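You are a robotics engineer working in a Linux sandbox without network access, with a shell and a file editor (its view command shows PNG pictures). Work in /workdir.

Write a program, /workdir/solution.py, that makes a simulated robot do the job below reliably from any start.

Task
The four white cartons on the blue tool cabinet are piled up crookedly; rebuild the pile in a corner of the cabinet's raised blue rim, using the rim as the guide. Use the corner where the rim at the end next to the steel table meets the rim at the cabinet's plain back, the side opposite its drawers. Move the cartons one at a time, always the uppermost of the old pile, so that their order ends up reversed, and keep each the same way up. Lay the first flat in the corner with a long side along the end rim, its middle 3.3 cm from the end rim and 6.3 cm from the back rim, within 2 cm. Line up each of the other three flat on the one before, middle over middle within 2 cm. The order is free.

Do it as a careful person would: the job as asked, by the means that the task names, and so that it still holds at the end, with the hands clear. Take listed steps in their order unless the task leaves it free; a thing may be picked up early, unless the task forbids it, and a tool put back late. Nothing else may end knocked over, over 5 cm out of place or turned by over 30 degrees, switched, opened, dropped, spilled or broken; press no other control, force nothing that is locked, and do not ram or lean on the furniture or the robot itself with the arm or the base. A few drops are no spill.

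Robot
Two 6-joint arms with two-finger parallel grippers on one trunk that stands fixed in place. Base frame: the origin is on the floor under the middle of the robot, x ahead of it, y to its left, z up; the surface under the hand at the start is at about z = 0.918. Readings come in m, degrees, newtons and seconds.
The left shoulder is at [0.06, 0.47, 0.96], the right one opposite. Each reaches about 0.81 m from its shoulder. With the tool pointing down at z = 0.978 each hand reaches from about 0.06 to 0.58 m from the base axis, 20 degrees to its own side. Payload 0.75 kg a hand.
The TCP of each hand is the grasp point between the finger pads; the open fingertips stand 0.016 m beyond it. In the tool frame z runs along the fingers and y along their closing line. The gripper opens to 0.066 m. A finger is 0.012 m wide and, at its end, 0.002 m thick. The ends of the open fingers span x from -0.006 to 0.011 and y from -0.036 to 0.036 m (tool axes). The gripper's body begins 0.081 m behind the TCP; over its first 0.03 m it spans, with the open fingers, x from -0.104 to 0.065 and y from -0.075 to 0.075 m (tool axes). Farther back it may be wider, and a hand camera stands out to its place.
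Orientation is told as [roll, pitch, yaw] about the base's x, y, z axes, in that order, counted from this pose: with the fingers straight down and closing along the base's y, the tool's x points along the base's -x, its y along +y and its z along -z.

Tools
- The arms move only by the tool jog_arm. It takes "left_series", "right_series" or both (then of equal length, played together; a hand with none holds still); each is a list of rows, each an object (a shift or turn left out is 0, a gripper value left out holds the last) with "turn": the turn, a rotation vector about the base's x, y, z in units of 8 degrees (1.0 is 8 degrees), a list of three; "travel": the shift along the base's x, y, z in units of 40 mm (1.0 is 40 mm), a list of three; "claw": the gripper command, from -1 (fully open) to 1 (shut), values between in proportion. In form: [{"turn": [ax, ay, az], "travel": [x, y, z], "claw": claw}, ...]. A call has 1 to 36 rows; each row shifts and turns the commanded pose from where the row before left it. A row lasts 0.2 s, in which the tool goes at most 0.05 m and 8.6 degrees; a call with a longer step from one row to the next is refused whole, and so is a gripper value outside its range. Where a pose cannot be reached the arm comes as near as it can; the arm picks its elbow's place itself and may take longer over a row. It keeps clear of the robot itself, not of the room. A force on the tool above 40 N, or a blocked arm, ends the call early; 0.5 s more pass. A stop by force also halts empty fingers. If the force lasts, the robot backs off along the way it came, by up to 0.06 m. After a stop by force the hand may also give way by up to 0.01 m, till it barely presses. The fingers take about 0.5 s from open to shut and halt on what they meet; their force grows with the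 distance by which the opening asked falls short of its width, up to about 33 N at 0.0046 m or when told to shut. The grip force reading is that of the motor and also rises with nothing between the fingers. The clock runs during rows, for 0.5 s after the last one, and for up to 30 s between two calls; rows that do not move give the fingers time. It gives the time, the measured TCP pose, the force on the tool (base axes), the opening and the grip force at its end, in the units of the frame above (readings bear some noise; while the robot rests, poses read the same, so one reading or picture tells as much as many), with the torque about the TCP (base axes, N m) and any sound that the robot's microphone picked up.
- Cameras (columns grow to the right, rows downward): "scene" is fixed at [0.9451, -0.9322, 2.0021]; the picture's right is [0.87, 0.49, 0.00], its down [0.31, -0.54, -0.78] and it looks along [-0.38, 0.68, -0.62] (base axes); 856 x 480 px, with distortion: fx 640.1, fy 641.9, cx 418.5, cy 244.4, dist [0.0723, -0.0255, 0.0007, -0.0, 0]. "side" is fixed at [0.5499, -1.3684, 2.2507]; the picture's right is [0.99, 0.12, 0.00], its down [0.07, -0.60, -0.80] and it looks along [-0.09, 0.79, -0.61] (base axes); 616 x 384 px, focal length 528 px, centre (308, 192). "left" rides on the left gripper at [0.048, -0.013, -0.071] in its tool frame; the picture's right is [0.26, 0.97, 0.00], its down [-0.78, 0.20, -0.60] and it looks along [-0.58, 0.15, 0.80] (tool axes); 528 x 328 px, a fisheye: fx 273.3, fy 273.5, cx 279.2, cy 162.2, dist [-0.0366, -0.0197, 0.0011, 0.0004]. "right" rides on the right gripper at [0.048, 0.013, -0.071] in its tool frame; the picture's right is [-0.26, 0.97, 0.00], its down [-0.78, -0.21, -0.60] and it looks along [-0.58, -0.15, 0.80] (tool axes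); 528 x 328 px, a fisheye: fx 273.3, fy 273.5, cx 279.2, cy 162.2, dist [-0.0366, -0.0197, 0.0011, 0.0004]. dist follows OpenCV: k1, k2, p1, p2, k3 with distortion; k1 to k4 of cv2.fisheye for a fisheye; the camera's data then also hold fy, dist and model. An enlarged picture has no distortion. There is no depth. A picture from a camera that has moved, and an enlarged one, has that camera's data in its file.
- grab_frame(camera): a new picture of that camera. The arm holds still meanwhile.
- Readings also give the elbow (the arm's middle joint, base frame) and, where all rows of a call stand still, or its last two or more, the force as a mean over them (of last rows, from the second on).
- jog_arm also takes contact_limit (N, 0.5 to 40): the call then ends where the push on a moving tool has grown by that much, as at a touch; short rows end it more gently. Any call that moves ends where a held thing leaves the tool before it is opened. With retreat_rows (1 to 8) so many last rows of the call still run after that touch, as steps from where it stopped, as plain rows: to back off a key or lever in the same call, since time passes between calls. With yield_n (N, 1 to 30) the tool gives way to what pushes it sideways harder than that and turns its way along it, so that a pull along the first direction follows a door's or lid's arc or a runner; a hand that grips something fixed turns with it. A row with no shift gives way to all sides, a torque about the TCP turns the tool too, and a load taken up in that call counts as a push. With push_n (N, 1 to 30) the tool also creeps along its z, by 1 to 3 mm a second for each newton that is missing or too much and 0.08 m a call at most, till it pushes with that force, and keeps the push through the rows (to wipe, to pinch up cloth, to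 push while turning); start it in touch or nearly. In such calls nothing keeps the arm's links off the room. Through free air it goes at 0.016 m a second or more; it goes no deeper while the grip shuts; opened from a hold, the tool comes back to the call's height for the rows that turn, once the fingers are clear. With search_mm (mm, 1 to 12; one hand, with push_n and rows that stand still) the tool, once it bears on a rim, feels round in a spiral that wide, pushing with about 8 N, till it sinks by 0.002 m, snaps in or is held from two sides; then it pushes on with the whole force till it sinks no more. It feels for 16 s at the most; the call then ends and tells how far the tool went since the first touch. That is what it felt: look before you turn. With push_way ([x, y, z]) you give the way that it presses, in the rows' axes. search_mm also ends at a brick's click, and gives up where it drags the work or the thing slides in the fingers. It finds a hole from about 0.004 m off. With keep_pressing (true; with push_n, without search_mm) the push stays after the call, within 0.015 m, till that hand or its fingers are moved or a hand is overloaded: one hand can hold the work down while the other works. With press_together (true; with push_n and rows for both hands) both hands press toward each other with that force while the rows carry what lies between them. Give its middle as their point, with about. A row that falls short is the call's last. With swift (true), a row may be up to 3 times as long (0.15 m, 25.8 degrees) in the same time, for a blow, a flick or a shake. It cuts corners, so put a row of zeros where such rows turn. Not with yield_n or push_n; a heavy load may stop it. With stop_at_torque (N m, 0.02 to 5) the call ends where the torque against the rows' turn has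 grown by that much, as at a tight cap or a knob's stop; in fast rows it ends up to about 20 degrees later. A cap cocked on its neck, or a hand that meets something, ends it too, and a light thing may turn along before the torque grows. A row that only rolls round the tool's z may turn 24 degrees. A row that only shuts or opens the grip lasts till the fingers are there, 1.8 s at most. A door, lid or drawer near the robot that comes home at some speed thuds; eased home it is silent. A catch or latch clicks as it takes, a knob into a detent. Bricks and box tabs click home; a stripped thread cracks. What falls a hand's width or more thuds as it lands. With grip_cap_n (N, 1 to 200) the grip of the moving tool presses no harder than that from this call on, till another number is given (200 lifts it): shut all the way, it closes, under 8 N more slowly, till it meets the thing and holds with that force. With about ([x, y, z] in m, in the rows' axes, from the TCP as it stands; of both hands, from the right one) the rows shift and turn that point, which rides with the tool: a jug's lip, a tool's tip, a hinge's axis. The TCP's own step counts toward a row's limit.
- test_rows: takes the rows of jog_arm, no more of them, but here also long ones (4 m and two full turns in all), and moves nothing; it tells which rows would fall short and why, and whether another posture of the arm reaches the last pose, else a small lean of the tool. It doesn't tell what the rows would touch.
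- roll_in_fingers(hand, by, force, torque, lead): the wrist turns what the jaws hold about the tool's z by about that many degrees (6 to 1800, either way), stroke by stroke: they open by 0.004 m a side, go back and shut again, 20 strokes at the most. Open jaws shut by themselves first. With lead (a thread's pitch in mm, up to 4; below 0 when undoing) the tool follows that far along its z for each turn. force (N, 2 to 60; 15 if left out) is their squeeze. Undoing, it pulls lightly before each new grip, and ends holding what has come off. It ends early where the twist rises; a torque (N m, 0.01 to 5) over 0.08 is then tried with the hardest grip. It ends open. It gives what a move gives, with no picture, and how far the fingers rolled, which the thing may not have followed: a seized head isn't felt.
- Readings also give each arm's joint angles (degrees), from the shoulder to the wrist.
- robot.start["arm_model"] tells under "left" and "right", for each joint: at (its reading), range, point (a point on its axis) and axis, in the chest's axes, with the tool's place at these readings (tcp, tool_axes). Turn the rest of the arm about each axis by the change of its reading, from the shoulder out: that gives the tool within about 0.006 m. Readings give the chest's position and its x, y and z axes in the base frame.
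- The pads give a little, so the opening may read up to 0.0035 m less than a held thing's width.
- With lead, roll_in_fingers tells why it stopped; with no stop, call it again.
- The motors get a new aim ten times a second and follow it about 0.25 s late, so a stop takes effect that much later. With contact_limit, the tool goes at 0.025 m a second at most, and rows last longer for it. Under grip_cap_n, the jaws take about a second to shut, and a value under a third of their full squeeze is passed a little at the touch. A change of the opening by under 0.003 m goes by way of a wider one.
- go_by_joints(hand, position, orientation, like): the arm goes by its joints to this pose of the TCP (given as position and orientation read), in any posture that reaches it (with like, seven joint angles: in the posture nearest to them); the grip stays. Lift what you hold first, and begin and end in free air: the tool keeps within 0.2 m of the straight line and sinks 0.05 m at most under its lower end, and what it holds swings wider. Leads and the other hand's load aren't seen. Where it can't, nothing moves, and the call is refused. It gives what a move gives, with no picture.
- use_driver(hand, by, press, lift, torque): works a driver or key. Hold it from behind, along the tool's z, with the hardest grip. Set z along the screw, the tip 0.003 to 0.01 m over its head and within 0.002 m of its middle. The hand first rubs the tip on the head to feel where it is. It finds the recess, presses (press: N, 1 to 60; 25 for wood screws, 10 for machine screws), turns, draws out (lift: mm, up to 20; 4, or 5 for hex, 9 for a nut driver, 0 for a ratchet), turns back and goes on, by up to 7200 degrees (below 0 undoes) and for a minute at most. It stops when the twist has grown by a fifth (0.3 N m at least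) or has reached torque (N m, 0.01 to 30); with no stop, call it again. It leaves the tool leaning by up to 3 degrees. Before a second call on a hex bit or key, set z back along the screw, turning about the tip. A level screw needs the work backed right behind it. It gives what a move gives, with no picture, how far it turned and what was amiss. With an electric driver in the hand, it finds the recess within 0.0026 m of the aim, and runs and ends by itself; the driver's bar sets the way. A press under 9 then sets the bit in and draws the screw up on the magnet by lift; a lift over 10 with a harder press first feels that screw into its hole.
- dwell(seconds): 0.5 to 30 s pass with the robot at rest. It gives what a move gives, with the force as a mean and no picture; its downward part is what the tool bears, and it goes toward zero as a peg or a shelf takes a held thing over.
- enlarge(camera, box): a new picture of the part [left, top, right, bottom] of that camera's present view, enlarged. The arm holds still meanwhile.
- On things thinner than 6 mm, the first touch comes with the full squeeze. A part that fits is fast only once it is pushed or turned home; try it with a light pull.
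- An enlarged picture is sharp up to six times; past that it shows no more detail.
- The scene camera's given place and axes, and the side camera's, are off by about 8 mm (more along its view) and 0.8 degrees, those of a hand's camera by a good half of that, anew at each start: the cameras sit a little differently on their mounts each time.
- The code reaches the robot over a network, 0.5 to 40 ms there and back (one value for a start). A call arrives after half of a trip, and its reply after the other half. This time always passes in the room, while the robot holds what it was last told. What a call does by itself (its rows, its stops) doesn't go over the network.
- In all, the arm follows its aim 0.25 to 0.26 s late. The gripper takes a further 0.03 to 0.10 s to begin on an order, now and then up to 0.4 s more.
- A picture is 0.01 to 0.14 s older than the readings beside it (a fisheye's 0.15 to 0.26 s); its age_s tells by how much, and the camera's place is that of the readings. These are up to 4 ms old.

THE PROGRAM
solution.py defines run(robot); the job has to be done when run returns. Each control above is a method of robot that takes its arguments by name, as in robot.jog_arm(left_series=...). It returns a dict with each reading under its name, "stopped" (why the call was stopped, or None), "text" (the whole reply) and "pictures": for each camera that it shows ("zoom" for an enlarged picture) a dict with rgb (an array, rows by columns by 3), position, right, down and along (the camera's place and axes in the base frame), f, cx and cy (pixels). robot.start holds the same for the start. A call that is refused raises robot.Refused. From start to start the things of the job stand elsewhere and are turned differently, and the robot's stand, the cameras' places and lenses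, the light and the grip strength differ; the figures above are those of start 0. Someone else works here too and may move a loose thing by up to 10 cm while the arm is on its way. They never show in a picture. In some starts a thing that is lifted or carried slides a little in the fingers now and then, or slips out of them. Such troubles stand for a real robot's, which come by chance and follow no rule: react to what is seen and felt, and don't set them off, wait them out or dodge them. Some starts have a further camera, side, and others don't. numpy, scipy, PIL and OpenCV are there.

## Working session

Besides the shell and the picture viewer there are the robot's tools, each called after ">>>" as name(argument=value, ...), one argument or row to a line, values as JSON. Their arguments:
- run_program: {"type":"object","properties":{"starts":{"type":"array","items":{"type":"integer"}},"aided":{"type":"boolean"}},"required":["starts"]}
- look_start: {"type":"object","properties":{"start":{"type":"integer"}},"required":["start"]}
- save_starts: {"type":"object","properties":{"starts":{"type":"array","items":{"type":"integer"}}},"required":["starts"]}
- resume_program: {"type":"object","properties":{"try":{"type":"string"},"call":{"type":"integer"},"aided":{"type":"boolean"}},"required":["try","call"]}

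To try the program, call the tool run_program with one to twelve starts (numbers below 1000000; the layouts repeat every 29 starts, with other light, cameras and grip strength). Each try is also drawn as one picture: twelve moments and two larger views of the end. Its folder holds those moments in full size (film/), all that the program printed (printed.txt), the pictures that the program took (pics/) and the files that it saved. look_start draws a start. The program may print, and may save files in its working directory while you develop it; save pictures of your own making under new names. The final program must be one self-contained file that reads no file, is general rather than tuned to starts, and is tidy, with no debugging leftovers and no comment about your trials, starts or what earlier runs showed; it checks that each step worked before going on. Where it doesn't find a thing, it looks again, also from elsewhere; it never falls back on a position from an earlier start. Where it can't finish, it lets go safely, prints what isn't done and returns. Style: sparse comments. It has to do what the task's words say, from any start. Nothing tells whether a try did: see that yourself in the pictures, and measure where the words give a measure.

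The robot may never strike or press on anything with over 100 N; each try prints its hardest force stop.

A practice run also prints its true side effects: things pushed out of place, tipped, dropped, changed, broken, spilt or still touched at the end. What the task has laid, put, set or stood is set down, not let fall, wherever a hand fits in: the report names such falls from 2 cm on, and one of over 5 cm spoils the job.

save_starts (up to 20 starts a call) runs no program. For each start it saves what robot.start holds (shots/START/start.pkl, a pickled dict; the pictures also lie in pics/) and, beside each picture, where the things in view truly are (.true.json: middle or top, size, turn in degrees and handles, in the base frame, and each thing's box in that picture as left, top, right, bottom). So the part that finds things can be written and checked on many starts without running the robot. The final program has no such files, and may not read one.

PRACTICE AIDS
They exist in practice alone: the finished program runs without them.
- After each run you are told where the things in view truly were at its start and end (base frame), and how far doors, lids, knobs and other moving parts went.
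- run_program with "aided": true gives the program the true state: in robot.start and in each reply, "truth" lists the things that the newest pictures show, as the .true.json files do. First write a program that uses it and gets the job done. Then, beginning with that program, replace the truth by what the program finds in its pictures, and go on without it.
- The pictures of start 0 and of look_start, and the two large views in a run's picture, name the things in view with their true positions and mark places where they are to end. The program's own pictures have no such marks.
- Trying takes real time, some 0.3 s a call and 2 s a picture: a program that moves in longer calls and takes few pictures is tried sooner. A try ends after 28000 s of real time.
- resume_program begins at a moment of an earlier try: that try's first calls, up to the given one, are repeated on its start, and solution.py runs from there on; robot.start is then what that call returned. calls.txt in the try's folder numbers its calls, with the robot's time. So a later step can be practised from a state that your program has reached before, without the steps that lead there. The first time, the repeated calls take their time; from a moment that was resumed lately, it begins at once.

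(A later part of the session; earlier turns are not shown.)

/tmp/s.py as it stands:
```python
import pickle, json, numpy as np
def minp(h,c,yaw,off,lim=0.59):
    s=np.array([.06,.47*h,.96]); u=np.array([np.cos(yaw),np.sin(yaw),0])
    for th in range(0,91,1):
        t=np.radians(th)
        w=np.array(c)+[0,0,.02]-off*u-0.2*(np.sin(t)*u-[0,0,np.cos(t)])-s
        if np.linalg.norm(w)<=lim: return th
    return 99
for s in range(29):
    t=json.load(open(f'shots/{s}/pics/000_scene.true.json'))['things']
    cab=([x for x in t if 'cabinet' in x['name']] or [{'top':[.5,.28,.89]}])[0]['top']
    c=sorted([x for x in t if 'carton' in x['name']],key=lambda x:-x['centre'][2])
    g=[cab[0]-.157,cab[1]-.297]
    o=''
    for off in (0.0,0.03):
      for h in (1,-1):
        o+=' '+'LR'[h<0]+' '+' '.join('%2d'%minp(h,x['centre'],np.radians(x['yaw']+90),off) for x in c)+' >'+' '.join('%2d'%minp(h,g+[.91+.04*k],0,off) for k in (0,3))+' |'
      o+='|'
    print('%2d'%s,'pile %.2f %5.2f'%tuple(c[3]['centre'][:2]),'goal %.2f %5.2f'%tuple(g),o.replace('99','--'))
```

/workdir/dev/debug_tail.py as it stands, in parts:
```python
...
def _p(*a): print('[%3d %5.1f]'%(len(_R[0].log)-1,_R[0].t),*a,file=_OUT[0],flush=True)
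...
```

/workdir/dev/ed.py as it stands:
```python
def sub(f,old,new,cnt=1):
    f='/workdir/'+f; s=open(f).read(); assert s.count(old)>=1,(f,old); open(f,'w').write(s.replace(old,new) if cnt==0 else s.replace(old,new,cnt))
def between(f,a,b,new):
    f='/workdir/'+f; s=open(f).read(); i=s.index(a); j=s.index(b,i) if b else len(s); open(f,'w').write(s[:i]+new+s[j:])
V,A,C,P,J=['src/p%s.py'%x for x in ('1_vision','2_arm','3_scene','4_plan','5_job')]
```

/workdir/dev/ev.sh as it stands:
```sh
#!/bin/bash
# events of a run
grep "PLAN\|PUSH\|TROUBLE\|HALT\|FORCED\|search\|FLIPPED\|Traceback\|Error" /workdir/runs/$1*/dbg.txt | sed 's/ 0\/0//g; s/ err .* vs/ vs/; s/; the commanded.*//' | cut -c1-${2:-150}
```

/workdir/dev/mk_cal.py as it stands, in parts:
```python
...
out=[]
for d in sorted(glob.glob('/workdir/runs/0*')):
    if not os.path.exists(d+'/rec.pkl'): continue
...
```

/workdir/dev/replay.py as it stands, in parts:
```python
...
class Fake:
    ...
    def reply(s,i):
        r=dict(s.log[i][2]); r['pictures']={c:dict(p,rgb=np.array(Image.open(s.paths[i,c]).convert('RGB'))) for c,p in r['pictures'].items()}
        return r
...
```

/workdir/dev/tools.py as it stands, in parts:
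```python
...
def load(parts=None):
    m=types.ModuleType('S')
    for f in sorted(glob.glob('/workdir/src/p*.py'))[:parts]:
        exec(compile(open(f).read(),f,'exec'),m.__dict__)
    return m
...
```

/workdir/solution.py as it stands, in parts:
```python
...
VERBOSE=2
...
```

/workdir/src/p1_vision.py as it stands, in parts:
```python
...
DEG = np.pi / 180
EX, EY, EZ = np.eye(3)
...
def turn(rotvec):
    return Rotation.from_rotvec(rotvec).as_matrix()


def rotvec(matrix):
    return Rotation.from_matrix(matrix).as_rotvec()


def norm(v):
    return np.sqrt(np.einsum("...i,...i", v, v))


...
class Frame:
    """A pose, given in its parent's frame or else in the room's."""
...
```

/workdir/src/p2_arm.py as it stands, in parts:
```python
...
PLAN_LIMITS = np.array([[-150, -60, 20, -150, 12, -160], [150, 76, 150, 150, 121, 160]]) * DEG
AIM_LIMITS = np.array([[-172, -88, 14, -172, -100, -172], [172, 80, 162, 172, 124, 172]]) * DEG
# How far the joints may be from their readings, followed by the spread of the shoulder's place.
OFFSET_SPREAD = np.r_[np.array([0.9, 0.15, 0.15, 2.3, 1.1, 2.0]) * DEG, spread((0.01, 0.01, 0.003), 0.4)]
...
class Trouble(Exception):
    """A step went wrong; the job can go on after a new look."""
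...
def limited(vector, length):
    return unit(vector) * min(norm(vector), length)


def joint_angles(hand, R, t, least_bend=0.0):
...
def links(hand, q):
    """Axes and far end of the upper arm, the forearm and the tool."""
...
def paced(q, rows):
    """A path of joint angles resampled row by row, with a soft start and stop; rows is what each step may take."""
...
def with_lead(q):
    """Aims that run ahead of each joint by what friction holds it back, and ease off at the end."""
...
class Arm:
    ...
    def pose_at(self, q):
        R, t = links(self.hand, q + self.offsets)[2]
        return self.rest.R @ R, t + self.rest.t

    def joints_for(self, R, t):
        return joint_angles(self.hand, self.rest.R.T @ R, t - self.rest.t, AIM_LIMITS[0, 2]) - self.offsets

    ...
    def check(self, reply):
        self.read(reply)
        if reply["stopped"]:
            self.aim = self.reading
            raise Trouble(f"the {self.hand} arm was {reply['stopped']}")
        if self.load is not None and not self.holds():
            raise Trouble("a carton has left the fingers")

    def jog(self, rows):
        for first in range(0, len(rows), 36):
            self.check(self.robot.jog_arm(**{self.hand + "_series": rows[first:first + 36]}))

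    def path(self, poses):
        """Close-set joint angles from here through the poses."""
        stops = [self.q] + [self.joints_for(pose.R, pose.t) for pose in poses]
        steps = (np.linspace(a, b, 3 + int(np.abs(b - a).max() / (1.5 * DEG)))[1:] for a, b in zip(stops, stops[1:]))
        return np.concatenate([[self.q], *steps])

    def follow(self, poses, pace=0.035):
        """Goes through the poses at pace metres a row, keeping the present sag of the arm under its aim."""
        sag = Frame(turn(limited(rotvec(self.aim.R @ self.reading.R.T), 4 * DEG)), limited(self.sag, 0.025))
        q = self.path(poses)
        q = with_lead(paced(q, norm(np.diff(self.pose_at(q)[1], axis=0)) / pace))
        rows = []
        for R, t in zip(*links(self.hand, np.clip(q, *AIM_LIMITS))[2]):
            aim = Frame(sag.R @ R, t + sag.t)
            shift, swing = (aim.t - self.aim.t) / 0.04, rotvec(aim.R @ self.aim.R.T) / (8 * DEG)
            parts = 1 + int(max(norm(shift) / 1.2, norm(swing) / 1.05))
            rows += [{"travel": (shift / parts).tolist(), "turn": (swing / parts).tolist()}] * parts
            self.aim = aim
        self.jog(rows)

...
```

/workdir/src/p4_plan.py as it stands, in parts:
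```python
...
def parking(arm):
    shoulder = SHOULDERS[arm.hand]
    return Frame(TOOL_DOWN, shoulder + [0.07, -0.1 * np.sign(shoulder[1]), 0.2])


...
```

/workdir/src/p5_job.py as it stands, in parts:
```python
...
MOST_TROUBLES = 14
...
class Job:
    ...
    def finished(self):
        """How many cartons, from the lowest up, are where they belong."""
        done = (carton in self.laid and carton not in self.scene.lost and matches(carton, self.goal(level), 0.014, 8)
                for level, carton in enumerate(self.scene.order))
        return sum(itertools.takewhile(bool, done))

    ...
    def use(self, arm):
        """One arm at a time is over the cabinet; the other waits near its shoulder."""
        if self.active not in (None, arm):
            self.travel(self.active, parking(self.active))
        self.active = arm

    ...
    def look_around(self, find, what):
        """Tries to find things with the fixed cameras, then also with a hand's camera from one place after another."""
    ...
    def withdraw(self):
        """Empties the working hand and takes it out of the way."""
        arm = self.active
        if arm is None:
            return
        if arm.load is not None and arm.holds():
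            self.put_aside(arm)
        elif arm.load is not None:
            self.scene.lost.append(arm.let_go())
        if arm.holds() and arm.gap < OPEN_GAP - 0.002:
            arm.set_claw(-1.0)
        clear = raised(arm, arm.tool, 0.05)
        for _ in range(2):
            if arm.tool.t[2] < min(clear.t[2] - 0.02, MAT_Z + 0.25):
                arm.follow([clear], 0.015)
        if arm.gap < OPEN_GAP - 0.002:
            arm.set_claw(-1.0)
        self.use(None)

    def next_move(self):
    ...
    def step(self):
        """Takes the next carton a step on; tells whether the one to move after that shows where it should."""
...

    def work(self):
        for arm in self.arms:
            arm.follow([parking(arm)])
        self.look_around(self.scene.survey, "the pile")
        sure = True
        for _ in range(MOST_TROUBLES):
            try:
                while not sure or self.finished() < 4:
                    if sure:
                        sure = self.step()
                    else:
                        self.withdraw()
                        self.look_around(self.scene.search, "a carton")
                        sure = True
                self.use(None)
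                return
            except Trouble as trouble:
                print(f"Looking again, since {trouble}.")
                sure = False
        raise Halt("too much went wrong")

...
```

```bash
cd /workdir && dev/ev.sh 027_start326 140 | head -16; n=$(grep -n "does not get" runs/027_start326/dbg.txt | head -1 | cut -d: -f1); sed -n "$((n-22)),$((n+18))p" runs/027_start326/dbg.txt | cut -c1-180
```

```text
[  6   5.7] PLAN 0.1s #0 left grip 40/0/0/15 from 0.597 0.183 1.030 175 U to 0.339 0.026 0.910 -180 U direct
[  9  19.9] PLAN 0.1s #0 left grip 40/0/0/15 from 0.597 0.183 1.030 175 U to 0.339 0.026 0.910 -180 U direct
[ 28  43.4] TROUBLE the left arm was stopped in row 11 (left hand): the held thing left the tool
[ 37  51.1]    label 0.77 0.77 0.78 0.78 S FLIPPED
[ 37  51.1] search 103.8s 99/290 91/106 94/98 95/39 | 97/187 90/86 97/69 47/9 | 99/223 88/199 88/183 96/72 | 100/164 90/162 96/127 36/15  
[ 37  51.1] PLAN 1.4s #0 left grip 45/40/0/21 from 0.537 0.074 0.920 177 S to 0.397 0.223 0.951 68 E RELAY
[ 70 157.5] PLAN 0.1s #0 left grip -45/20/0/41 from 0.397 0.223 0.951 -57 E to 0.339 0.026 0.910 -180 U direct
[113 213.1] PLAN FAIL 1.8s None
[113 213.1] PLAN 0.1s #2 left grip 25/0/0/21 from 0.598 0.184 0.950 161 U to 0.397 0.155 0.910 -180 U RELAY
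[151 261.3] PLAN 0.2s #1 left grip -15/-30/-5/15 from 0.576 0.112 0.920 -5 S to 0.502 0.054 0.951 -112 E RELAY
[185 310.9] PLAN 0.0s #1 left grip -45/20/0/41 from 0.503 0.055 0.951 104 E to 0.339 0.026 0.950 0 U direct
[228 366.4] PLAN 0.1s #2 left grip 20/0/0/21 from 0.399 0.153 0.910 -180 U to 0.339 0.026 0.990 0 U direct
[234 378.7] TROUBLE the left arm does not get where it is sent
[239 380.9] search 2.3s   
[239 380.9] PLAN 0.1s #2 left grip 20/0/0/21 from 0.399 0.154 0.910 -180 U to 0.339 0.026 0.990 -180 U direct
[246 392.6] TROUBLE the left arm does not get where it is sent
[201 338.3] claw 1.0 gap 0.0589
[202 340.5]    follow left by 0 0 30 miss 0.5 -0.5 -7.3 rot 0.3 0.5 -0.3 bend 50 n 1
[206 341.5] watch_load 0.9s 100/37 96/24 82/91 95/55 82/38 | 99/149 78/138 67/193 77/62 61/202 | 99/213 95/89 99/120 92/129 100/135  err -0.6 -5.1 4.7 r -1.7 -0.9 -0.2  
[207 350.4]    follow left by -192 -44 -7 miss -1.0 -1.2 9.1 rot -2.1 -2.7 -0.6 bend 75 n 3
[211 351.4]    label  D~45 
[211 351.4] watch_load 0.9s 100/4 88/6 97/99 98/78 0/0 | 96/123 78/138 80/155 71/186 90/17 | 95/135 92/119 91/135 90/106 100/21  err -3.8 -4.9 -1.1 r 0.4 1.8 -1.0  
[212 354.5]    follow left by -6 2 -24 miss -0.9 1.4 -0.3 rot 0.3 0.0 -0.1 bend 76 n 1
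[214 355.5] watch_load 0.2s 100/15 100/7 98/97 98/66 75/4  err -1.7 -4.9 -1.5 r 0.5 2.4 -0.2  
[215 358.0]    follow left by 0 0 -15 miss -0.1 -0.6 1.7 rot -0.1 -0.0 -0.1 bend 77 n 1
[216 359.5]    follow left by 0 0 -4 miss 0.5 0.0 3.8 rot 0.0 -0.3 -0.1 bend 78 n 1
[220 360.5]    label  D~45 
[220 360.5] watch_load 0.9s 100/17 100/22 94/101 96/63 100/7 | 99/133 59/101 96/156 75/188 83/18 | 96/135 83/78 93/138 90/107 99/21  err -4.8 -5.8 -1.1 r 0.3 1.7 -0.8  
[221 362.7] claw -1.0 gap 0.0661
[222 365.4]    follow left by -23 0 57 miss 0.7 -0.2 -5.7 rot 0.6 0.0 -0.0 bend 73 n 3
[226 366.4]    label 0.70 0.75 U 
[226 366.4] watch 1.1s 99/48 0/0 99/94 98/100 97/38 | 99/120 51/104 93/183 66/186 79/18 | 96/141 86/75 94/164 89/107 100/19  err -3.1 -5.3 -1.0 r 0.3 1.8 -0.8  
[228 366.4] confirm 0.9s 99/185 65/106 86/189 58/192 69/192 | 95/185 84/81 95/181 86/118 99/80  
[228 366.4] PLAN 0.1s #2 left grip 20/0/0/21 from 0.399 0.153 0.910 -180 U to 0.339 0.026 0.990 0 U direct
[229 375.9]    follow left by 131 127 -32 miss -3.8 -0.2 61.2 rot 3.2 2.2 3.7 bend 20 n 3
[233 376.9]    label 0.77 U 
[233 376.9] watch 1.0s 99/79 80/79 85/95 100/48 0/0 | 99/184 56/106 94/189 67/191 67/193 | 95/175 82/84 96/180 77/117 99/81  err -2.5 -6.9 1.7 r -1.7 0.4 -1.8  
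[234 378.7]    follow left by -1 1 -90 miss 0.8 -1.2 90.6 rot 3.7 1.7 3.4 bend 19 n 1
[234 378.7] TROUBLE the left arm does not get where it is sent
[235 379.4]    follow left by -31 23 50 miss 30.8 -22.7 -50.0 rot -0.0 0.1 0.1 bend 19 n 1
[236 380.1]    follow left by -31 23 50 miss 31.5 -23.3 -50.1 rot -0.1 -0.3 0.6 bend 19 n 1
[237 380.9]    follow left by -279 218 111 miss 282.1 -220.5 -107.5 rot -30.6 2.9 -172.7 bend 17 n 1
[239 380.9] confirm 0.9s 99/269 98/49 88/91 99/92 89/109 | 97/168 85/44 92/93 93/62 99/76  
[239 380.9] confirm 0.6s 99/269 95/49 88/91 99/92 96/109 | 97/168 83/44 92/93 93/60 99/76  
[239 380.9] confirm 0.2s 99/269 94/49 88/91 99/92 96/109 | 97/168 86/41 92/93 93/60 99/76  
[239 380.9] confirm 0.6s 99/269 96/49 88/91 99/92 96/109 | 97/168 88/40 92/93 93/61 99/76  
[239 380.9] search 2.3s   
[239 380.9]   cab 0.497 0.324 0.890 0.1
[239 380.9]    0.337 0.026 0.910 -179.9 U  
[239 380.9]    0.339 0.026 0.950 -0.6 U  
[239 380.9]    0.399 0.154 0.910 -179.8 U  
[239 380.9]    0.592 0.184 0.910 0.3 U  
[239 380.9] PLAN 0.1s #2 left grip 20/0/0/21 from 0.399 0.154 0.910 -180 U to 0.339 0.026 0.990 -180 U direct
[241 387.2]    follow left by -26 4 -66 miss 8.3 7.5 28.1 rot 17.5 -13.1 -109.0 bend 84 n 1
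[245 388.2]    label 0.78 U 
[245 388.2] watch 1.0s 99/69 43/48 99/101 100/75 100/26 | 100/183 84/106 88/189 55/192 68/192 | 95/164 83/81 94/180 76/117 99/81  err -1.7 -6.3 2.3 r -0.9 0.3 -1.2  
[246 392.6]    follow left by -4 -8 -55 miss 4.6 6.2 53.8 rot -17.0 17.0 144.5 bend 59 n 1
```

```bash
cd /workdir && dev/ev.sh 027_start335 130; n=$(grep -n "passed its limit" runs/027_start335/dbg.txt | head -1 | cut -d: -f1); sed -n "$((n-16)),$((n+5))p" runs/027_start335/dbg.txt | cut -c1-180
```

```text
[  6   6.5] PLAN 1.0s #0 left grip 50/10/0/15 from 0.551 0.043 1.030 -5 U to 0.398 -0.071 0.910 0 U direct
[  9  20.1] PLAN 0.1s #0 left grip 50/10/0/15 from 0.551 0.043 1.030 -5 U to 0.398 -0.071 0.910 0 U direct
[ 40  56.5] TROUBLE the carton hung by its edge
[ 44  64.2] search 1.5s   
[ 44  64.2] PLAN 0.1s #0 left grip 50/0/0/15 from 0.550 0.043 1.030 -5 U to 0.398 -0.071 0.910 0 U direct
[ 88 117.2] PLAN 0.7s #1 left grip 50/0/-5/21 from 0.542 0.048 0.990 16 U to 0.398 -0.071 0.950 0 U direct
[130 164.1] PLAN 0.7s #2 left grip 50/0/-5/21 from 0.553 0.043 0.950 162 U to 0.398 -0.071 0.990 -180 U direct
[173 213.3] PLAN 1.4s #3 left grip 35/0/0/21 from 0.546 0.043 0.910 -0 U to 0.456 0.092 0.910 30 U RELAY
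[196 246.4] TROUBLE the left arm was stopped in row 8 (left hand): the held thing left the tool
[203 254.8] search 42.7s   
[203 254.8] PLAN 0.1s #3 left grip 55/20/-5/21 from 0.544 0.043 0.910 0 U to 0.398 -0.071 1.030 0 U direct
[208 295.6] TROUBLE a carton has moved
[212 304.1] search 2.1s   
[212 304.1] PLAN 0.0s #3 left grip 55/10/-5/21 from 0.592 0.074 0.910 -0 U to 0.398 -0.071 1.030 0 U direct
[231 331.7] TROUBLE the left arm was stopped in row 9 (left hand): the held thing left the tool
[238 340.2] search 44.1s   
[238 340.2] PLAN 0.0s #3 left grip 55/20/-5/21 from 0.589 0.076 0.906 -8 U~1 to 0.398 -0.071 1.030 0 U direct
[262 405.5] TROUBLE the left arm was stopped in row 6 (left hand): the force on the tool passed its limit at 40 N (the readings ar
[282 431.6] search 1.9s   
[282 431.6] PLAN 0.1s #3 right grip 50/10/5/21 from 0.491 0.058 0.910 -0 U to 0.398 -0.071 1.030 0 U direct
[285 438.0] PLAN 0.1s #3 right grip 50/10/5/21 from 0.491 0.058 0.910 -0 U to 0.398 -0.071 1.030 0 U direct
[330 489.9] search 1.5s   
[246 384.4] watch 0.1s 99/66 0/0 0/0 0/0 98/113  err 14.5 8.7 -2.8 r 1.9 -0.2 1.1  
[247 385.9]    follow left by 1 1 0 miss -0.0 0.4 0.1 rot -0.1 0.0 -0.0 bend 75 n 1
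[247 385.9]    centred 0.4 mm in 1
[248 387.4]    follow left by 2 -0 -4 miss -0.3 0.2 -1.4 rot 0.2 -0.1 0.2 bend 75 n 1
[248 387.4]    centred 0.6 mm in 0
[249 389.6]    follow left by 6 -1 -11 miss -0.5 -0.3 0.3 rot -0.1 0.3 0.2 bend 74 n 1
[249 389.6]    centred 0.2 mm in 0
[250 391.7]    follow left by 8 -1 -15 miss -1.7 0.9 -0.5 rot 0.2 0.2 -0.2 bend 74 n 1
[252 392.7] watch 0.1s 99/30 0/0 0/0 0/0 98/75  err 14.5 8.0 -1.3 r 1.8 0.1 0.7  
[252 392.7]    centred 0.1 mm in 0
[253 394.4] claw 1.0 gap 0.0596
[254 396.6]    follow left by 0 0 30 miss 1.9 -0.5 -8.7 rot 0.6 0.8 0.0 bend 71 n 1
[256 397.6] watch_load 0.2s 100/51 0/0 0/0 0/0 96/74  err 13.8 8.2 -3.9 r 1.9 -0.1 0.4  
[257 402.0]    follow left by -196 -149 129 miss 1.7 -2.7 7.7 rot 0.5 -1.0 -0.2 bend 25 n 2
[261 403.1]    label  E~33 
[261 403.1] watch_load 0.9s 99/24 0/0 0/0 95/27 100/74 | 68/82 89/95 89/113 74/166 84/178 | 33/49 76/76 80/97 92/134 89/140  err 11.4 6.5 -2.5 r 1.6 0.4 1.7  
[262 405.5] !! jog_arm stopped in row 6 (left hand): the force on the tool passed its limit at 40 N (the readings are from after the stop); the commanded pose is now the measured o
[262 405.5] TROUBLE the left arm was stopped in row 6 (left hand): the force on the tool passed its limit at 40 N (the readings are from after the stop); the commanded pose is now 
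[262 405.5]    follow left by -0 3 -26 miss -0.9 -2.8 3.3 rot 0.2 0.1 -0.2 bend 30 n 1
[263 409.9]    follow left by 94 132 -107 miss -0.4 0.9 1.9 rot -0.5 0.2 0.2 bend 79 n 3
[267 410.9]    label  E~34 
[267 410.9] watch_load 0.8s 100/46 63/22 99/29 100/4 97/73 | 84/45 92/112 86/128 79/239 72/144 | 71/97 78/86 77/105 86/178 88/113  err 14.5 7.6 -0.1 r 1.6 -0.9 2.4  
```

```bash
cd /workdir && cat > dev/_j.py <<'E'
from dev.tools import *
S=load()
L=pickle.load(open(glob.glob('/workdir/runs/%s*'%sys.argv[1])[0]+'/rec.pkl','rb'))['log']; h=sys.argv[2]
for i in range(int(sys.argv[3]),int(sys.argv[4])):
    n,k,r=L[i]
    if n!='jog_arm': continue
    R=S.Rotation.from_euler('xyz',r[h+'_orientation'],degrees=True).as_matrix()@S.TOOL_DOWN
    print(i,len(k.get(h+'_series',[])),'J',fmt(r[h+'_joint angles'],'%.0f'),'| q',fmt(S.joint_angles(h,R,np.array(r[h+'_position']))/S.DEG,'%.0f'),'| p',fmt(r[h+'_position'],'%.3f'),'| F',fmt(r[h+'_contact_force'],'%.0f'),r['text'][:230].split('time_s')[0].strip())
E
./py dev/_j.py 027_start326 left 221 256; ./py dev/_j.py 027_start335 left 253 264; cat runs/027_start326/calls.txt | sed -n 229,231p | cut -c1-200
```

```text
221 4 J 77 22 0 89 -51 66 98 | q -77 34 78 51 66 -99 | p 0.307 0.031 0.968 | F 0 0 1 
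222 11 J 80 19 0 84 -48 74 93 | q -80 30 73 48 74 -94 | p 0.285 0.032 1.019 | F 0 -1 -2 
229 36 J 37 42 0 31 12 126 -131 | q -37 53 20 -12 126 131 | p 0.410 0.160 1.045 | F -15 10 -11 
234 13 J 37 42 0 30 13 126 -131 | q -37 54 19 -13 126 131 | p 0.410 0.159 1.047 | F 13 -10 6 
235 12 J 37 42 0 30 13 126 -131 | q -37 54 19 -13 126 131 | p 0.410 0.160 1.047 | F 27 -20 11 
236 10 J 37 42 0 30 13 126 -130 | q -37 53 19 -13 126 130 | p 0.411 0.159 1.047 | F 27 -20 11 
237 29 J 37 42 0 28 13 126 -130 | q -37 54 17 -13 125 130 | p 0.415 0.156 1.051 | F -25 18 -11 
240 36 J 37 43 0 28 12 126 -131 | q -37 54 16 -12 126 131 | p 0.416 0.157 1.050 | F -10 8 -3 
241 13 J 39 5 0 96 8 59 -76 | q -39 16 84 -9 59 76 | p 0.397 0.168 1.011 | F 7 -4 2 
246 35 J 39 22 0 70 7 92 -175 | q -39 33 59 -7 92 175 | p 0.398 0.167 1.010 | F -17 14 -8 
247 25 J 40 8 0 77 1 74 -33 | q -40 20 66 -1 74 33 | p 0.418 0.163 1.085 | F 2 -3 -7 
248 33 J 46 38 0 19 -18 124 89 | q -46 49 8 18 124 -89 | p 0.426 0.166 1.132 | F -13 14 -11 
251 24 J 46 40 0 15 -18 126 88 | q -46 53 0 18 128 -88 | p 0.426 0.165 1.132 | F -8 9 -4 
253 4 J 47 33 0 85 -70 27 92 | q -47 45 74 70 27 -92 | p 0.543 0.070 0.923 | F 3 -6 -0 
254 8 J 47 32 0 82 -62 29 82 | q -47 43 71 62 29 -83 | p 0.545 0.070 0.946 | F 8 -8 -4 
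257 18 J 77 44 0 36 -54 79 74 | q -77 55 25 54 79 -74 | p 0.352 -0.080 1.083 | F -6 26 -12 
262 8 J 77 43 0 41 -54 78 78 | q -77 54 30 55 78 -78 | p 0.350 -0.081 1.060 | F -6 27 -11 
263 17 J 62 27 0 90 -68 48 102 | q -62 38 79 68 48 -102 | p 0.443 0.052 0.952 | F 6 -9 0 
229 375.9 s jog_arm
230 376.9 s dwell
231 376.9 s grab_frame
```

```bash
cd /workdir && cat > dev/_k.py <<'E'
from dev.tools import *
S=load()
rec=pickle.load(open(glob.glob('/workdir/runs/027_start326*')[0]+'/rec.pkl','rb')); L=rec['log']
for i in (229,234,237,240,246):
    n,k,r=L[i]
    print(i,[x for x in r if x not in L[222][2]],r['stopped'],[l[:400] for l in r['text'].split('\n') if not l.startswith(('left_','right_','chest'))])
# aims
R=S.Rotation.from_euler('xyz',L[0][2]['left_orientation'],degrees=True).as_matrix()@S.TOOL_DOWN; t=np.array(L[0][2]['left_position'])
for i,(n,k,r) in enumerate(L[:241]):
    if n!='jog_arm': continue
    for j,row in enumerate(k.get('left_series',[])):
        t=t+0.04*np.array(row.get('travel',[0,0,0])); R=S.turn(np.array(row.get('turn',[0,0,0]))*8*S.DEG)@R
        if i in(229,) and j%2 or i==234 and j%4==0: print(i,j,fmt(t,'%.3f'),fmt(S.joint_angles('left',R,t)/S.DEG,'%.0f'))
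    if r['stopped']: R=S.Rotation.from_euler('xyz',r['left_orientation'],degrees=True).as_matrix()@S.TOOL_DOWN; t=np.array(r['left_position'])
print(L[0][2]['arm_model']['left'] and [j['range'] for j in L[0][2]['arm_model']['left']['joints']])
E
./py dev/_k.py
```

```text
229 ['left hand out of reach, approached as far as the arm can'] None ['time_s: 375.9', 'left hand out of reach, approached as far as the arm can: row 31 (row 31: joint 5 at its end (1 is at the shoulder); short by 0.009 m and 3.0 degrees)', "left joints allow a turn about the tool's z of: [40.0, -300.0]"]
234 ['left hand out of reach, approached as far as the arm can'] None ['time_s: 378.7', 'left hand out of reach, approached as far as the arm can: row 1 (row 1: joint 5 at its end (1 is at the shoulder); short by 0.042 m and 2.0 degrees)', "left joints allow a turn about the tool's z of: [40.0, -300.0]"]
237 ['left hand out of reach, approached as far as the arm can'] None ['time_s: 380.9', 'left hand out of reach, approached as far as the arm can: row 1 (row 1: joint 5 at its end (1 is at the shoulder); short by 0.034 m and 1.0 degrees)', "left joints allow a turn about the tool's z of: [40.0, -300.0]"]
240 ['left hand out of reach, approached as far as the arm can'] None ['time_s: 384.1', 'left hand out of reach, approached as far as the arm can: row 1 (row 1: joint 5 at its end (1 is at the shoulder); short by 0.016 m and 7.0 degrees)', "left joints allow a turn about the tool's z of: [40.0, -300.0]"]
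246 ['left hand out of reach, approached as far as the arm can'] None ['time_s: 392.6', 'left hand out of reach, approached as far as the arm can: row 14 (row 14: joint 6 at its end (1 is at the shoulder); short by 0.002 m and 8.0 degrees)', "left joints allow a turn about the tool's z of: [0.0, -350.0]"]
229 1 0.286 0.030 1.040 -79 29 71 47 75 -92
229 3 0.296 0.034 1.038 -77 31 66 44 79 -79
229 5 0.309 0.045 1.032 -74 33 63 39 82 -63
229 7 0.321 0.055 1.028 -71 34 60 35 85 -47
229 9 0.331 0.065 1.024 -68 36 57 31 88 -31
229 11 0.341 0.075 1.020 -65 37 54 27 92 -15
229 13 0.349 0.083 1.018 -62 39 51 23 95 1
229 15 0.357 0.092 1.016 -59 40 48 19 98 17
229 17 0.365 0.100 1.016 -56 42 45 15 101 33
229 19 0.372 0.108 1.016 -53 43 42 10 104 49
229 21 0.380 0.116 1.018 -50 45 38 6 107 65
229 23 0.387 0.124 1.020 -47 46 35 2 110 80
229 25 0.395 0.133 1.024 -44 48 32 -2 114 96
229 27 0.402 0.142 1.028 -41 49 29 -6 117 112
229 29 0.410 0.152 1.033 -38 51 26 -10 120 128
229 31 0.414 0.159 1.026 -37 48 32 -12 115 138
229 33 0.415 0.159 0.993 -37 47 40 -11 108 140
229 35 0.415 0.158 0.983 -37 48 40 -11 108 140
234 0 0.416 0.156 1.029 -37 48 31 -12 115 137
234 4 0.415 0.157 0.997 -37 47 39 -12 109 140
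234 8 0.413 0.160 0.951 -37 46 51 -11 98 145
234 12 0.411 0.161 0.931 -37 46 53 -11 95 146Traceback (most recent call last):
  File "/workdir/dev/_k.py", line 15, in <module>
    print(L[0][2]['arm_model']['left'] and [j['range'] for j in L[0][2]['arm_model']['left']['joints']])
                                                                ~~~~~~~~~~~~~~~~~~~~~~~~~~~~^^^^^^^^^^
KeyError: 'joints'
```

```bash
cd /workdir && cat > dev/_k.py <<'E'
from dev.tools import *
import os,re,collections
S=load(); keys=collections.Counter()
for d in sorted(glob.glob('/workdir/runs/0*')):
    if not os.path.exists(d+'/rec.pkl') or int(os.path.basename(d)[:3])<11: continue
    L=pickle.load(open(d+'/rec.pkl','rb'))['log']; n=0
    for i,(name,k,r) in enumerate(L):
        if name!='jog_arm': continue
        for x in r: keys[re.sub('left|right','H',x)]+=1
        for x in r:
            if 'reach' in x:
                n+=1
                if n<=3: print(os.path.basename(d),i,len([*k.values()][0]),r[x] if isinstance(r[x],str) else repr(r[x]))
for k,v in keys.items(): print(v,k)
print(L[0][2]['arm_model']['left'])
E
./py dev/_k.py | cut -c1-900
```

```text
012_start40 175 9 row 1 (row 1: the arm is stretched; short by 0.008 m and 2.0 degrees)
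012_start40 176 11 row 1 (row 1: the arm is stretched; short by 0.013 m and 5.0 degrees)
012_start40 177 11 row 1 (row 1: the arm is stretched; short by 0.01 m and 5.0 degrees)
027_start326 229 36 row 31 (row 31: joint 5 at its end (1 is at the shoulder); short by 0.009 m and 3.0 degrees)
027_start326 234 13 row 1 (row 1: joint 5 at its end (1 is at the shoulder); short by 0.042 m and 2.0 degrees)
027_start326 235 12 row 1 (row 1: joint 5 at its end (1 is at the shoulder); short by 0.03 m and 1.0 degrees)
9654 stopped
9654 text
9654 time_s
19308 H_position
19308 H_orientation
19308 H_contact_force
19308 H_ft_torque
19308 H_finger_gap
19308 H_grip_force
19308 H_joint angles
19308 H_elbow
9654 H joints allow a turn about the tool's z of
9654 chest position
9654 chest axes
5085 truth
9654 pictures
2428 H_mean force
3 stopped in row 12 (H hand)
180 head pan, tilt
15 stopped in row 8 (H hand)
6 stopped in row 11 (H hand)
5 stopped in row 13 (H hand)
10 heard
63 H hand out of reach, approached as far as the arm can
249 stops so far
2 stopped in row 3 (H hand)
2 stopped in row 6 (H hand)
2 stopped in row 14 (H hand)
3 stopped in row 10 (H hand)
1 stopped in row 15 (H hand)
2 stopped in row 9 (H hand)
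1 stopped in row 1 (H hand)
1 stopped in row 16 (H hand)
1 stopped in row 7 (H hand)
{'at': [59.97, 23.57, 0.0, 32.4, 0.02, 124.72, 59.86], 'range': [[-175.0, 175.0], [-104.0, 70.0], [0.0, 0.0], [2.0, 178.0], [-175.0, 175.0], [-105.0, 126.0], [-175.0, 175.0]], 'point': [[0.06, 0.47, -0.0481], [0.06, 0.47, 0.0], [0.06, 0.47, 0.0], [0.1474, 0.3189, 0.2511], [0.2303, 0.1754, 0.3631], [0.2718, 0.1036, 0.419], [0.2711, 0.1047, 0.3143]], 'axis': [[0.0, 0.0, -1.0], [0.8658, 0.5004, 0.0], [0.0, 0.0, 0.0], [0.8658, 0.5004, 0.0], [-0.4147, 0.7175, -0.5596], [0.8659, 0.5003, -0.0002], [0.0062, -0.0103, 0.9999]], 'slides': [False, False, False, False, False, False, False], 'tcp': [0.2706, 0.1057, 0.2193], 'tool_axes': [[-1.0, 0.0012, 0.0054], [0.0013, 0.9999, 0.0103], [-0.0054, 0.0103, -0.9999]]}
```

```bash
cd /workdir && grep -n "AIM_LIMITS" src/*.py && cat > dev/_e.py <<'E'
from ed import *
sub(A,'AIM_LIMITS = np.array([[-172, -88, 14, -172, -100, -172], [172, 80, 162, 172, 124, 172]]) * DEG\n',
 'AIM_LIMITS = np.array([[-172, -88, 8, -172, 0, -172], [172, 80, 162, 172, 124, 172]]) * DEG\nLEAST_BEND = 14 * DEG\n')
sub(A,'t - self.rest.t, AIM_LIMITS[0, 2])','t - self.rest.t, LEAST_BEND)')
sub(A,'''        if reply["stopped"]:
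            self.aim = self.reading
            raise Trouble(f"the {self.hand} arm was {reply['stopped']}")
''','''        cut_short = reply["stopped"] or next((name for name in reply if "out of reach" in name), None)
        if cut_short:
            self.aim = self.reading
            raise Trouble(f"a move ended early ({cut_short})")
''')
between(A,'    def follow(self','            shift, swing =','''    def follow(self, poses, pace=0.035):
        """Goes through the poses at pace metres a row, keeping the present sag of the arm under its aim."""
        q = self.path(poses)
        R, t = links(self.hand, with_lead(paced(q, norm(np.diff(self.pose_at(q)[1], axis=0)) / pace)))[2]
        tilt = turn(limited(rotvec(self.aim.R @ self.reading.R.T), 4 * DEG))
        q = joint_angles(self.hand, tilt @ R, t + limited(self.sag, 0.025), AIM_LIMITS[0, 2])
        rows = []
        for aim in map(Frame, *links(self.hand, np.clip(q, *AIM_LIMITS))[2]):
''')
E
cd dev && python3 _e.py && cd .. && cat > dev/_k.py <<'E'
from dev.tools import *
import os
S=load(); Q=[];Jn=[]
for d in sorted(glob.glob('/workdir/runs/02[3-7]*')):
    if '326' in d: continue
    L=pickle.load(open(d+'/rec.pkl','rb'))['log']
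    for h in S.HANDS:
        rd=lambda r:(S.Rotation.from_euler('xyz',r[h+'_orientation'],degrees=True).as_matrix()@S.TOOL_DOWN,np.array(r[h+'_position']))
        R,t=rd(L[0][2]); Rs=[];ts=[]
        for n,k,r in L:
            if n!='jog_arm': continue
            for row in k.get(h+'_series',[]):
                t=t+0.04*np.array(row.get('travel',[0,0,0])); R=S.turn(np.array(row.get('turn',[0,0,0]))*8*S.DEG)@R; Rs.append(R); ts.append(t)
            if r['stopped']: R,t=rd(r)
            Jn.append(np.r_[S.joint_angles(h,*rd(r))[2]/S.DEG,S.norm(np.array(r[h+'_contact_force']))]) if h+'_series' in k else 0
        q=S.joint_angles(h,np.array(Rs),np.array(ts)); Q.append(q/S.DEG)
        R2,t2=S.links(h,q)[2]; assert np.abs(t2-ts).max()<0.004,np.abs(t2-ts).max()
first=np.array([q[0] for q in Q]); Q=np.concatenate(Q)
print(len(Q)); print(fmt(first.min(0)),'|',fmt(first.max(0)))
for p in (0,0.01,0.1,1,99,99.9,99.99,100): print(p,fmt(np.percentile(Q,p,axis=0)))
Jn=np.array(Jn)
for lo in range(10,70,10):
    m=(Jn[:,0]>=lo)&(Jn[:,0]<lo+10); print(lo,m.sum(),fmt(np.percentile(Jn[m,1],[50,90,99,100])))
E
./py dev/_k.py
```

```text
src/p2_arm.py:7:AIM_LIMITS = np.array([[-172, -88, 14, -172, -100, -172], [172, 80, 162, 172, 124, 172]]) * DEG
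src/p2_arm.py:128:        return joint_angles(self.hand, self.rest.R.T @ R, t - self.rest.t, AIM_LIMITS[0, 2]) - self.offsets
src/p2_arm.py:174:        for R, t in zip(*links(self.hand, np.clip(q, *AIM_LIMITS))[2]):
37363
 -60.0   -8.8   18.9   -0.1  109.0  -59.9 |   60.0   35.3   79.9    0.1  124.0   59.9
0  -83.3  -32.1    5.6 -108.2   13.8 -161.7
0.01  -83.1  -31.7    6.0 -106.7   14.0 -154.5
0.1  -80.4  -31.0   16.6  -97.2   17.4 -146.4
1  -77.6  -29.3   24.3  -72.9   24.7 -138.3
99   75.5   62.7  109.2   67.7  118.1  118.6
99.9   80.0   68.9  117.4   80.8  122.2  129.1
99.99   82.0   74.6  118.8   84.6  124.0  130.3
100   82.1   75.9  119.0   84.7  124.0  130.4
10 2   24.6   27.2   27.8   27.9
20 127   17.2   26.9   33.1   34.3
30 643   12.2   22.1   29.6   34.8
40 1224    9.9   20.3   26.3   30.2
50 601    7.6   16.6   21.4   32.3
60 399    6.9   13.6   17.4   23.9
```

```bash
cd /workdir && cat >> dev/debug_tail.py <<'E'
if VERBOSE==11:
    _trav=Job.travel; _TN=[0]
    def _travel(s,arm,pose):
        _TN[0]+=1
        if _TN[0] in (2,7) and arm.load is None or _TN[0]==8 and arm.load is None:
            _p('FORCED shortfall'); arm.aim=Frame(arm.aim.R,arm.aim.t+EZ*0.48); arm.jog([{'travel':[0,0,0.6]}]*20)
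        _trav(s,arm,pose)
    Job.travel=_travel
E
./build 11
```

```text
1927 solution.py
```

>>> run_program(
  starts=[326,322,324,325],
)

```text
start 326: the program ran to its end; ended at 334 s after 239 calls; force stops 0; side effects: none; picture: runs/028_start326/film.png
truly, at the start (base frame, m): white carton middle [0.599, 0.19, 1.03], turned -95.0 degrees; tool cabinet top top [0.5, 0.33, 0.89], turned 90.0 degrees; white carton middle [0.589, 0.195, 0.99], turned -74.0 degrees; white carton middle [0.6, 0.19, 0.95], turned -108.0 degrees; white carton middle [0.594, 0.19, 0.91], turned -90.0 degrees; spray cleaner trigger middle [0.34, -0.357, 1.143], turned to -0.0 degrees (shut 0.0, open 20.0); spray cleaner middle [0.34, -0.32, 1.053], turned 90.0 degrees; ink pad middle [0.335, -0.55, 0.926], turned 90.0 degrees; sponge middle [0.495, -0.475, 0.934]; drain jug middle [0.49, -0.31, 0.99], turned 90.0 degrees; rubber stamp middle [0.34, -0.68, 0.957], turned 90.0 degrees; batch record pad middle [0.485, -0.63, 0.921], turned 90.0 degrees; stop gate middle [0.572, -0.706, 0.981], turned to 0.0 degrees (shut 0.0, open 90.0)
truly, at the end (base frame, m): white carton middle [0.342, 0.03, 0.91], turned -90.0 degrees; tool cabinet top top [0.5, 0.33, 0.89], turned 90.0 degrees; white carton middle [0.343, 0.032, 0.95], turned -91.0 degrees; white carton middle [0.341, 0.032, 0.99], turned -90.0 degrees; white carton middle [0.343, 0.033, 1.03], turned -89.0 degrees; spray cleaner trigger middle [0.34, -0.357, 1.143], turned to -0.0 degrees (shut 0.0, open 20.0); spray cleaner middle [0.34, -0.32, 1.053], turned 90.0 degrees; ink pad middle [0.335, -0.55, 0.926], turned 90.0 degrees; drain jug middle [0.49, -0.31, 0.99], turned 90.0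 degrees; rubber stamp middle [0.34, -0.68, 0.957], turned 90.0 degrees; sponge middle [0.495, -0.475, 0.934]
truly, parts that move: spray cleaner trigger turns from 0 (shut) to 20 (open) degrees: -0 at the start, -0 to -0 on the way, -0 at the end; stop gate turns from 0 (shut) to 90 (open) degrees: 0 at the start, 0 to 0 on the way, 0 at the end; top tool cabinet drawer slides from 0 (shut) to 375 (open) mm: 0 at the start, 0 to 0 on the way, 0 at the end; second tool cabinet drawer slides from 0 (shut) to 375 (open) mm: 0 at the start, 0 to 0 on the way, 0 at the end; third tool cabinet drawer slides from 0 (shut) to 375 (open) mm: 0 at the start, 0 to 0 on the way, 0 at the end; fourth tool cabinet drawer slides from 0 (shut) to 375 (open) mm: 0 at the start, 0 to 0 on the way, 0 at the end
Looking again, since a move ended early (left hand out of reach, approached as far as the arm can).
Looking again, since a move ended early (stopped in row 11 (left hand): the held thing left the tool; the commanded pose is now the measured one).
Looking again, since a move ended early (left hand out of reach, approached as far as the arm can).
Done: the four cartons are piled in the corner.

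start 322: the program ran to its end; ended at 275 s after 213 calls; force stops 0; side effects: none; picture: runs/028_start322/film.png
truly, at the start (base frame, m): white carton middle [0.495, -0.117, 1.03], turned -95.0 degrees; tool cabinet top top [0.5, 0.18, 0.89], turned 90.0 degrees; white carton middle [0.485, -0.112, 0.99], turned -74.0 degrees; white carton middle [0.496, -0.117, 0.95], turned -108.0 degrees; white carton middle [0.49, -0.117, 0.91], turned -90.0 degrees; spray cleaner trigger middle [0.34, -0.507, 1.143], turned to -0.0 degrees (shut 0.0, open 20.0); spray cleaner middle [0.34, -0.47, 1.053], turned 90.0 degrees; drain jug middle [0.49, -0.46, 0.99], turned 90.0 degrees
truly, at the end (base frame, m): white carton middle [0.34, -0.121, 0.91], turned -90.0 degrees; tool cabinet top top [0.5, 0.18, 0.89], turned 90.0 degrees; white carton middle [0.341, -0.119, 0.95], turned 90.0 degrees; white carton middle [0.343, -0.12, 0.99], turned -89.0 degrees; white carton middle [0.346, -0.12, 1.03], turned -89.0 degrees; spray cleaner trigger middle [0.34, -0.507, 1.143], turned to -0.0 degrees (shut 0.0, open 20.0); spray cleaner middle [0.34, -0.47, 1.053], turned 90.0 degrees; drain jug middle [0.49, -0.46, 0.99], turned 90.0 degrees
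truly, parts that move: spray cleaner trigger turns from 0 (shut) to 20 (open) degrees: -0 at the start, -0 to -0 on the way, -0 at the end; top tool cabinet drawer slides from 0 (shut) to 375 (open) mm: 0 at the start, 0 to 0 on the way, 0 at the end; main switch turns from 0 (shut) to 90 (open) degrees: 90 at the start, 90 to 90 on the way, 90 at the end; second tool cabinet drawer slides from 0 (shut) to 375 (open) mm: 0 at the start, 0 to 0 on the way, 0 at the end; third tool cabinet drawer slides from 0 (shut) to 375 (open) mm: 0 at the start, 0 to 0 on the way, 0 at the end
Looking again, since a move ended early (right hand out of reach, approached as far as the arm can).
Looking again, since a move ended early (stopped in row 10 (right hand): the held thing left the tool; the commanded pose is now the measured one).
Looking again, since a move ended early (right hand out of reach, approached as far as the arm can).
Looking again, since a move ended early (right hand out of reach, approached as far as the arm can).
Done: the four cartons are piled in the corner.

start 324: the program ran to its end; ended at 231 s after 189 calls; force stops 0; side effects: none; picture: runs/028_start324/film.png
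truly, at the start (base frame, m): white carton middle [0.495, -0.044, 1.03], turned -95.0 degrees; tool cabinet top top [0.5, 0.23, 0.89], turned 90.0 degrees; white carton middle [0.485, -0.039, 0.99], turned -74.0 degrees; white carton middle [0.496, -0.044, 0.95], turned -108.0 degrees; white carton middle [0.49, -0.044, 0.91], turned -90.0 degrees; spray cleaner trigger middle [0.34, -0.457, 1.143], turned to -0.0 degrees (shut 0.0, open 20.0); spray cleaner middle [0.34, -0.42, 1.053], turned 90.0 degrees; drain jug middle [0.49, -0.41, 0.99], turned 90.0 degrees
truly, at the end (base frame, m): white carton middle [0.34, -0.071, 0.91], turned -90.0 degrees; tool cabinet top top [0.5, 0.23, 0.89], turned 90.0 degrees; white carton middle [0.346, -0.067, 0.95], turned -90.0 degrees; white carton middle [0.342, -0.069, 0.99], turned -90.0 degrees; white carton middle [0.341, -0.069, 1.03], turned -90.0 degrees; spray cleaner trigger middle [0.34, -0.457, 1.143], turned to -0.0 degrees (shut 0.0, open 20.0); spray cleaner middle [0.34, -0.42, 1.053], turned 90.0 degrees; drain jug middle [0.49, -0.41, 0.99], turned 90.0 degrees; ink pad middle [0.335, -0.65, 0.926], turned 90.0 degrees
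truly, parts that move: spray cleaner trigger turns from 0 (shut) to 20 (open) degrees: -0 at the start, -0 to -0 on the way, -0 at the end; top tool cabinet drawer slides from 0 (shut) to 375 (open) mm: 0 at the start, 0 to 0 on the way, 0 at the end; second tool cabinet drawer slides from 0 (shut) to 375 (open) mm: 0 at the start, 0 to 0 on the way, 0 at the end; main switch turns from 0 (shut) to 90 (open) degrees: 90 at the start, 90 to 90 on the way, 90 at the end
Looking again, since a move ended early (right hand out of reach, approached as far as the arm can).
Looking again, since a move ended early (right hand out of reach, approached as far as the arm can).
Done: the four cartons are piled in the corner.

start 325: the program ran to its end; ended at 249 s after 196 calls; force stops 0; side effects: none; picture: runs/028_start325/film.png
truly, at the start (base frame, m): white carton middle [0.395, 0.09, 1.03], turned -95.0 degrees; tool cabinet top top [0.55, 0.23, 0.89], turned 90.0 degrees; white carton middle [0.385, 0.095, 0.99], turned -74.0 degrees; white carton middle [0.396, 0.09, 0.95], turned -108.0 degrees; white carton middle [0.39, 0.09, 0.91], turned -90.0 degrees; spray cleaner trigger middle [0.39, -0.457, 1.143], turned to -0.0 degrees (shut 0.0, open 20.0); spray cleaner middle [0.39, -0.42, 1.053], turned 90.0 degrees; drain jug middle [0.54, -0.41, 0.99], turned 90.0 degrees; ink pad middle [0.385, -0.65, 0.926], turned 90.0 degrees; sponge middle [0.545, -0.575, 0.934]; rubber stamp middle [0.39, -0.78, 0.957], turned 90.0 degrees; batch record pad middle [0.535, -0.73, 0.921], turned 90.0 degrees
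truly, at the end (base frame, m): white carton middle [0.391, -0.07, 0.91], turned -89.0 degrees; tool cabinet top top [0.55, 0.23, 0.89], turned 90.0 degrees; white carton middle [0.393, -0.063, 0.95], turned -91.0 degrees; white carton middle [0.393, -0.067, 0.99], turned -90.0 degrees; white carton middle [0.392, -0.069, 1.03], turned -89.0 degrees; spray cleaner trigger middle [0.39, -0.457, 1.143], turned to -0.0 degrees (shut 0.0, open 20.0); spray cleaner middle [0.39, -0.42, 1.053], turned 90.0 degrees
truly, parts that move: spray cleaner trigger turns from 0 (shut) to 20 (open) degrees: -0 at the start, -0 to -0 on the way, -0 at the end; top tool cabinet drawer slides from 0 (shut) to 375 (open) mm: 0 at the start, 0 to 0 on the way, 0 at the end; second tool cabinet drawer slides from 0 (shut) to 375 (open) mm: 0 at the start, 0 to 0 on the way, 0 at the end; third tool cabinet drawer slides from 0 (shut) to 375 (open) mm: 0 at the start, 0 to 0 on the way, 0 at the end
Looking again, since a move ended early (left hand out of reach, approached as far as the arm can).
Looking again, since a move ended early (right hand out of reach, approached as far as the arm can).
Looking again, since a move ended early (right hand out of reach, approached as far as the arm can).
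Done: the four cartons are piled in the corner.
```

```bash
cd /workdir && cat > dev/_e.py <<'E'
from ed import *
between(J,'    def work(self):','                self.use(None)\n                return','''    def take_stock(self):
        """Clears the view and finds the pile or, later on, every carton."""
        self.withdraw()
        if self.scene.order:
            self.look_around(self.scene.search, "a carton")
        else:
            for arm in self.arms:
                arm.follow([parking(arm)])
            self.look_around(self.scene.survey, "the pile")

    def work(self):
        for _ in range(MOST_TROUBLES):
            try:
                self.take_stock()
                while self.finished() < 4:
                    if not self.step():
                        self.take_stock()
''')
sub(J,'''                print(f"Looking again, since {trouble}.")
                sure = False
''','''                print(f"Looking again, since {trouble}.")
''')
E
cd dev && python3 _e.py && cd .. && sed -n '/def step/,$p' src/p5_job.py && ./build 2
```

```text
    def step(self):
        """Takes the next carton a step on; tells whether the one to move after that shows where it should."""
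        scene = self.scene
        carton, goal = self.next_move()
        if self.moves[carton] == MOST_MOVES:
            raise Halt("a carton will not stay where it is put")
        move = plan_move(scene, carton, goal, 4.0 * 3 ** self.moves[carton])
        arm, *plan = move or plan_push(scene, carton) or [None]
        if arm is None:
            self.make_room(carton)
            return True
        if not arm.sightings:
            self.prepare(arm, carton.t)
            return True
        self.use(arm)
        if move is None:
            self.moves[carton] += 1
            self.push(arm, carton, *plan)
            return False
        grip, target = plan
        self.pick(arm, grip, carton)
        self.moves[carton] += 1
        final = goal is not None and norm(target.t - goal.t) < 1e-6
        self.place(arm, target, scene.order.index(carton) if final else None)
        self.to_clear = [other for other in self.to_clear if other is not carton]
        if final and (matches(carton, goal, 0.009, 5) or self.moves[carton] > 4):
            self.laid.add(carton)
        if self.finished() == 4:
            return False
        following = self.next_move()[0]
        return following is carton or scene.confirm(following, scene.close_ups(following.t))

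    def take_stock(self):
        """Clears the view and finds the pile or, later on, every carton."""
        self.withdraw()
        if self.scene.order:
            self.look_around(self.scene.search, "a carton")
        else:
            for arm in self.arms:
                arm.follow([parking(arm)])
            self.look_around(self.scene.survey, "the pile")

    def work(self):
        for _ in range(MOST_TROUBLES):
            try:
                self.take_stock()
                while self.finished() < 4:
                    if not self.step():
                        self.take_stock()
                self.use(None)
                return
            except Trouble as trouble:
                print(f"Looking again, since {trouble}.")
        raise Halt("too much went wrong")

    def give_up(self):
        """Sets down what is held and draws the hand back, as far as that can be done."""
        arm = self.active
        for _ in range(3):
            try:
                return self.withdraw()
            except (Trouble, Halt):
                if arm.load is not None and arm.holds():
                    with contextlib.suppress(Trouble):
                        self.set_down_by_feel(arm)


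def run(robot):
    job = Job(robot)
    try:
        job.work()
        print("Done: the four cartons are piled in the corner.")
    except (Trouble, Halt, robot.Refused) as reason:
        print(f"Not done: {reason}. Only {job.finished()} of the four cartons are piled in the corner.")
        with contextlib.suppress(robot.Refused):
            job.give_up()
1929 solution.py
```

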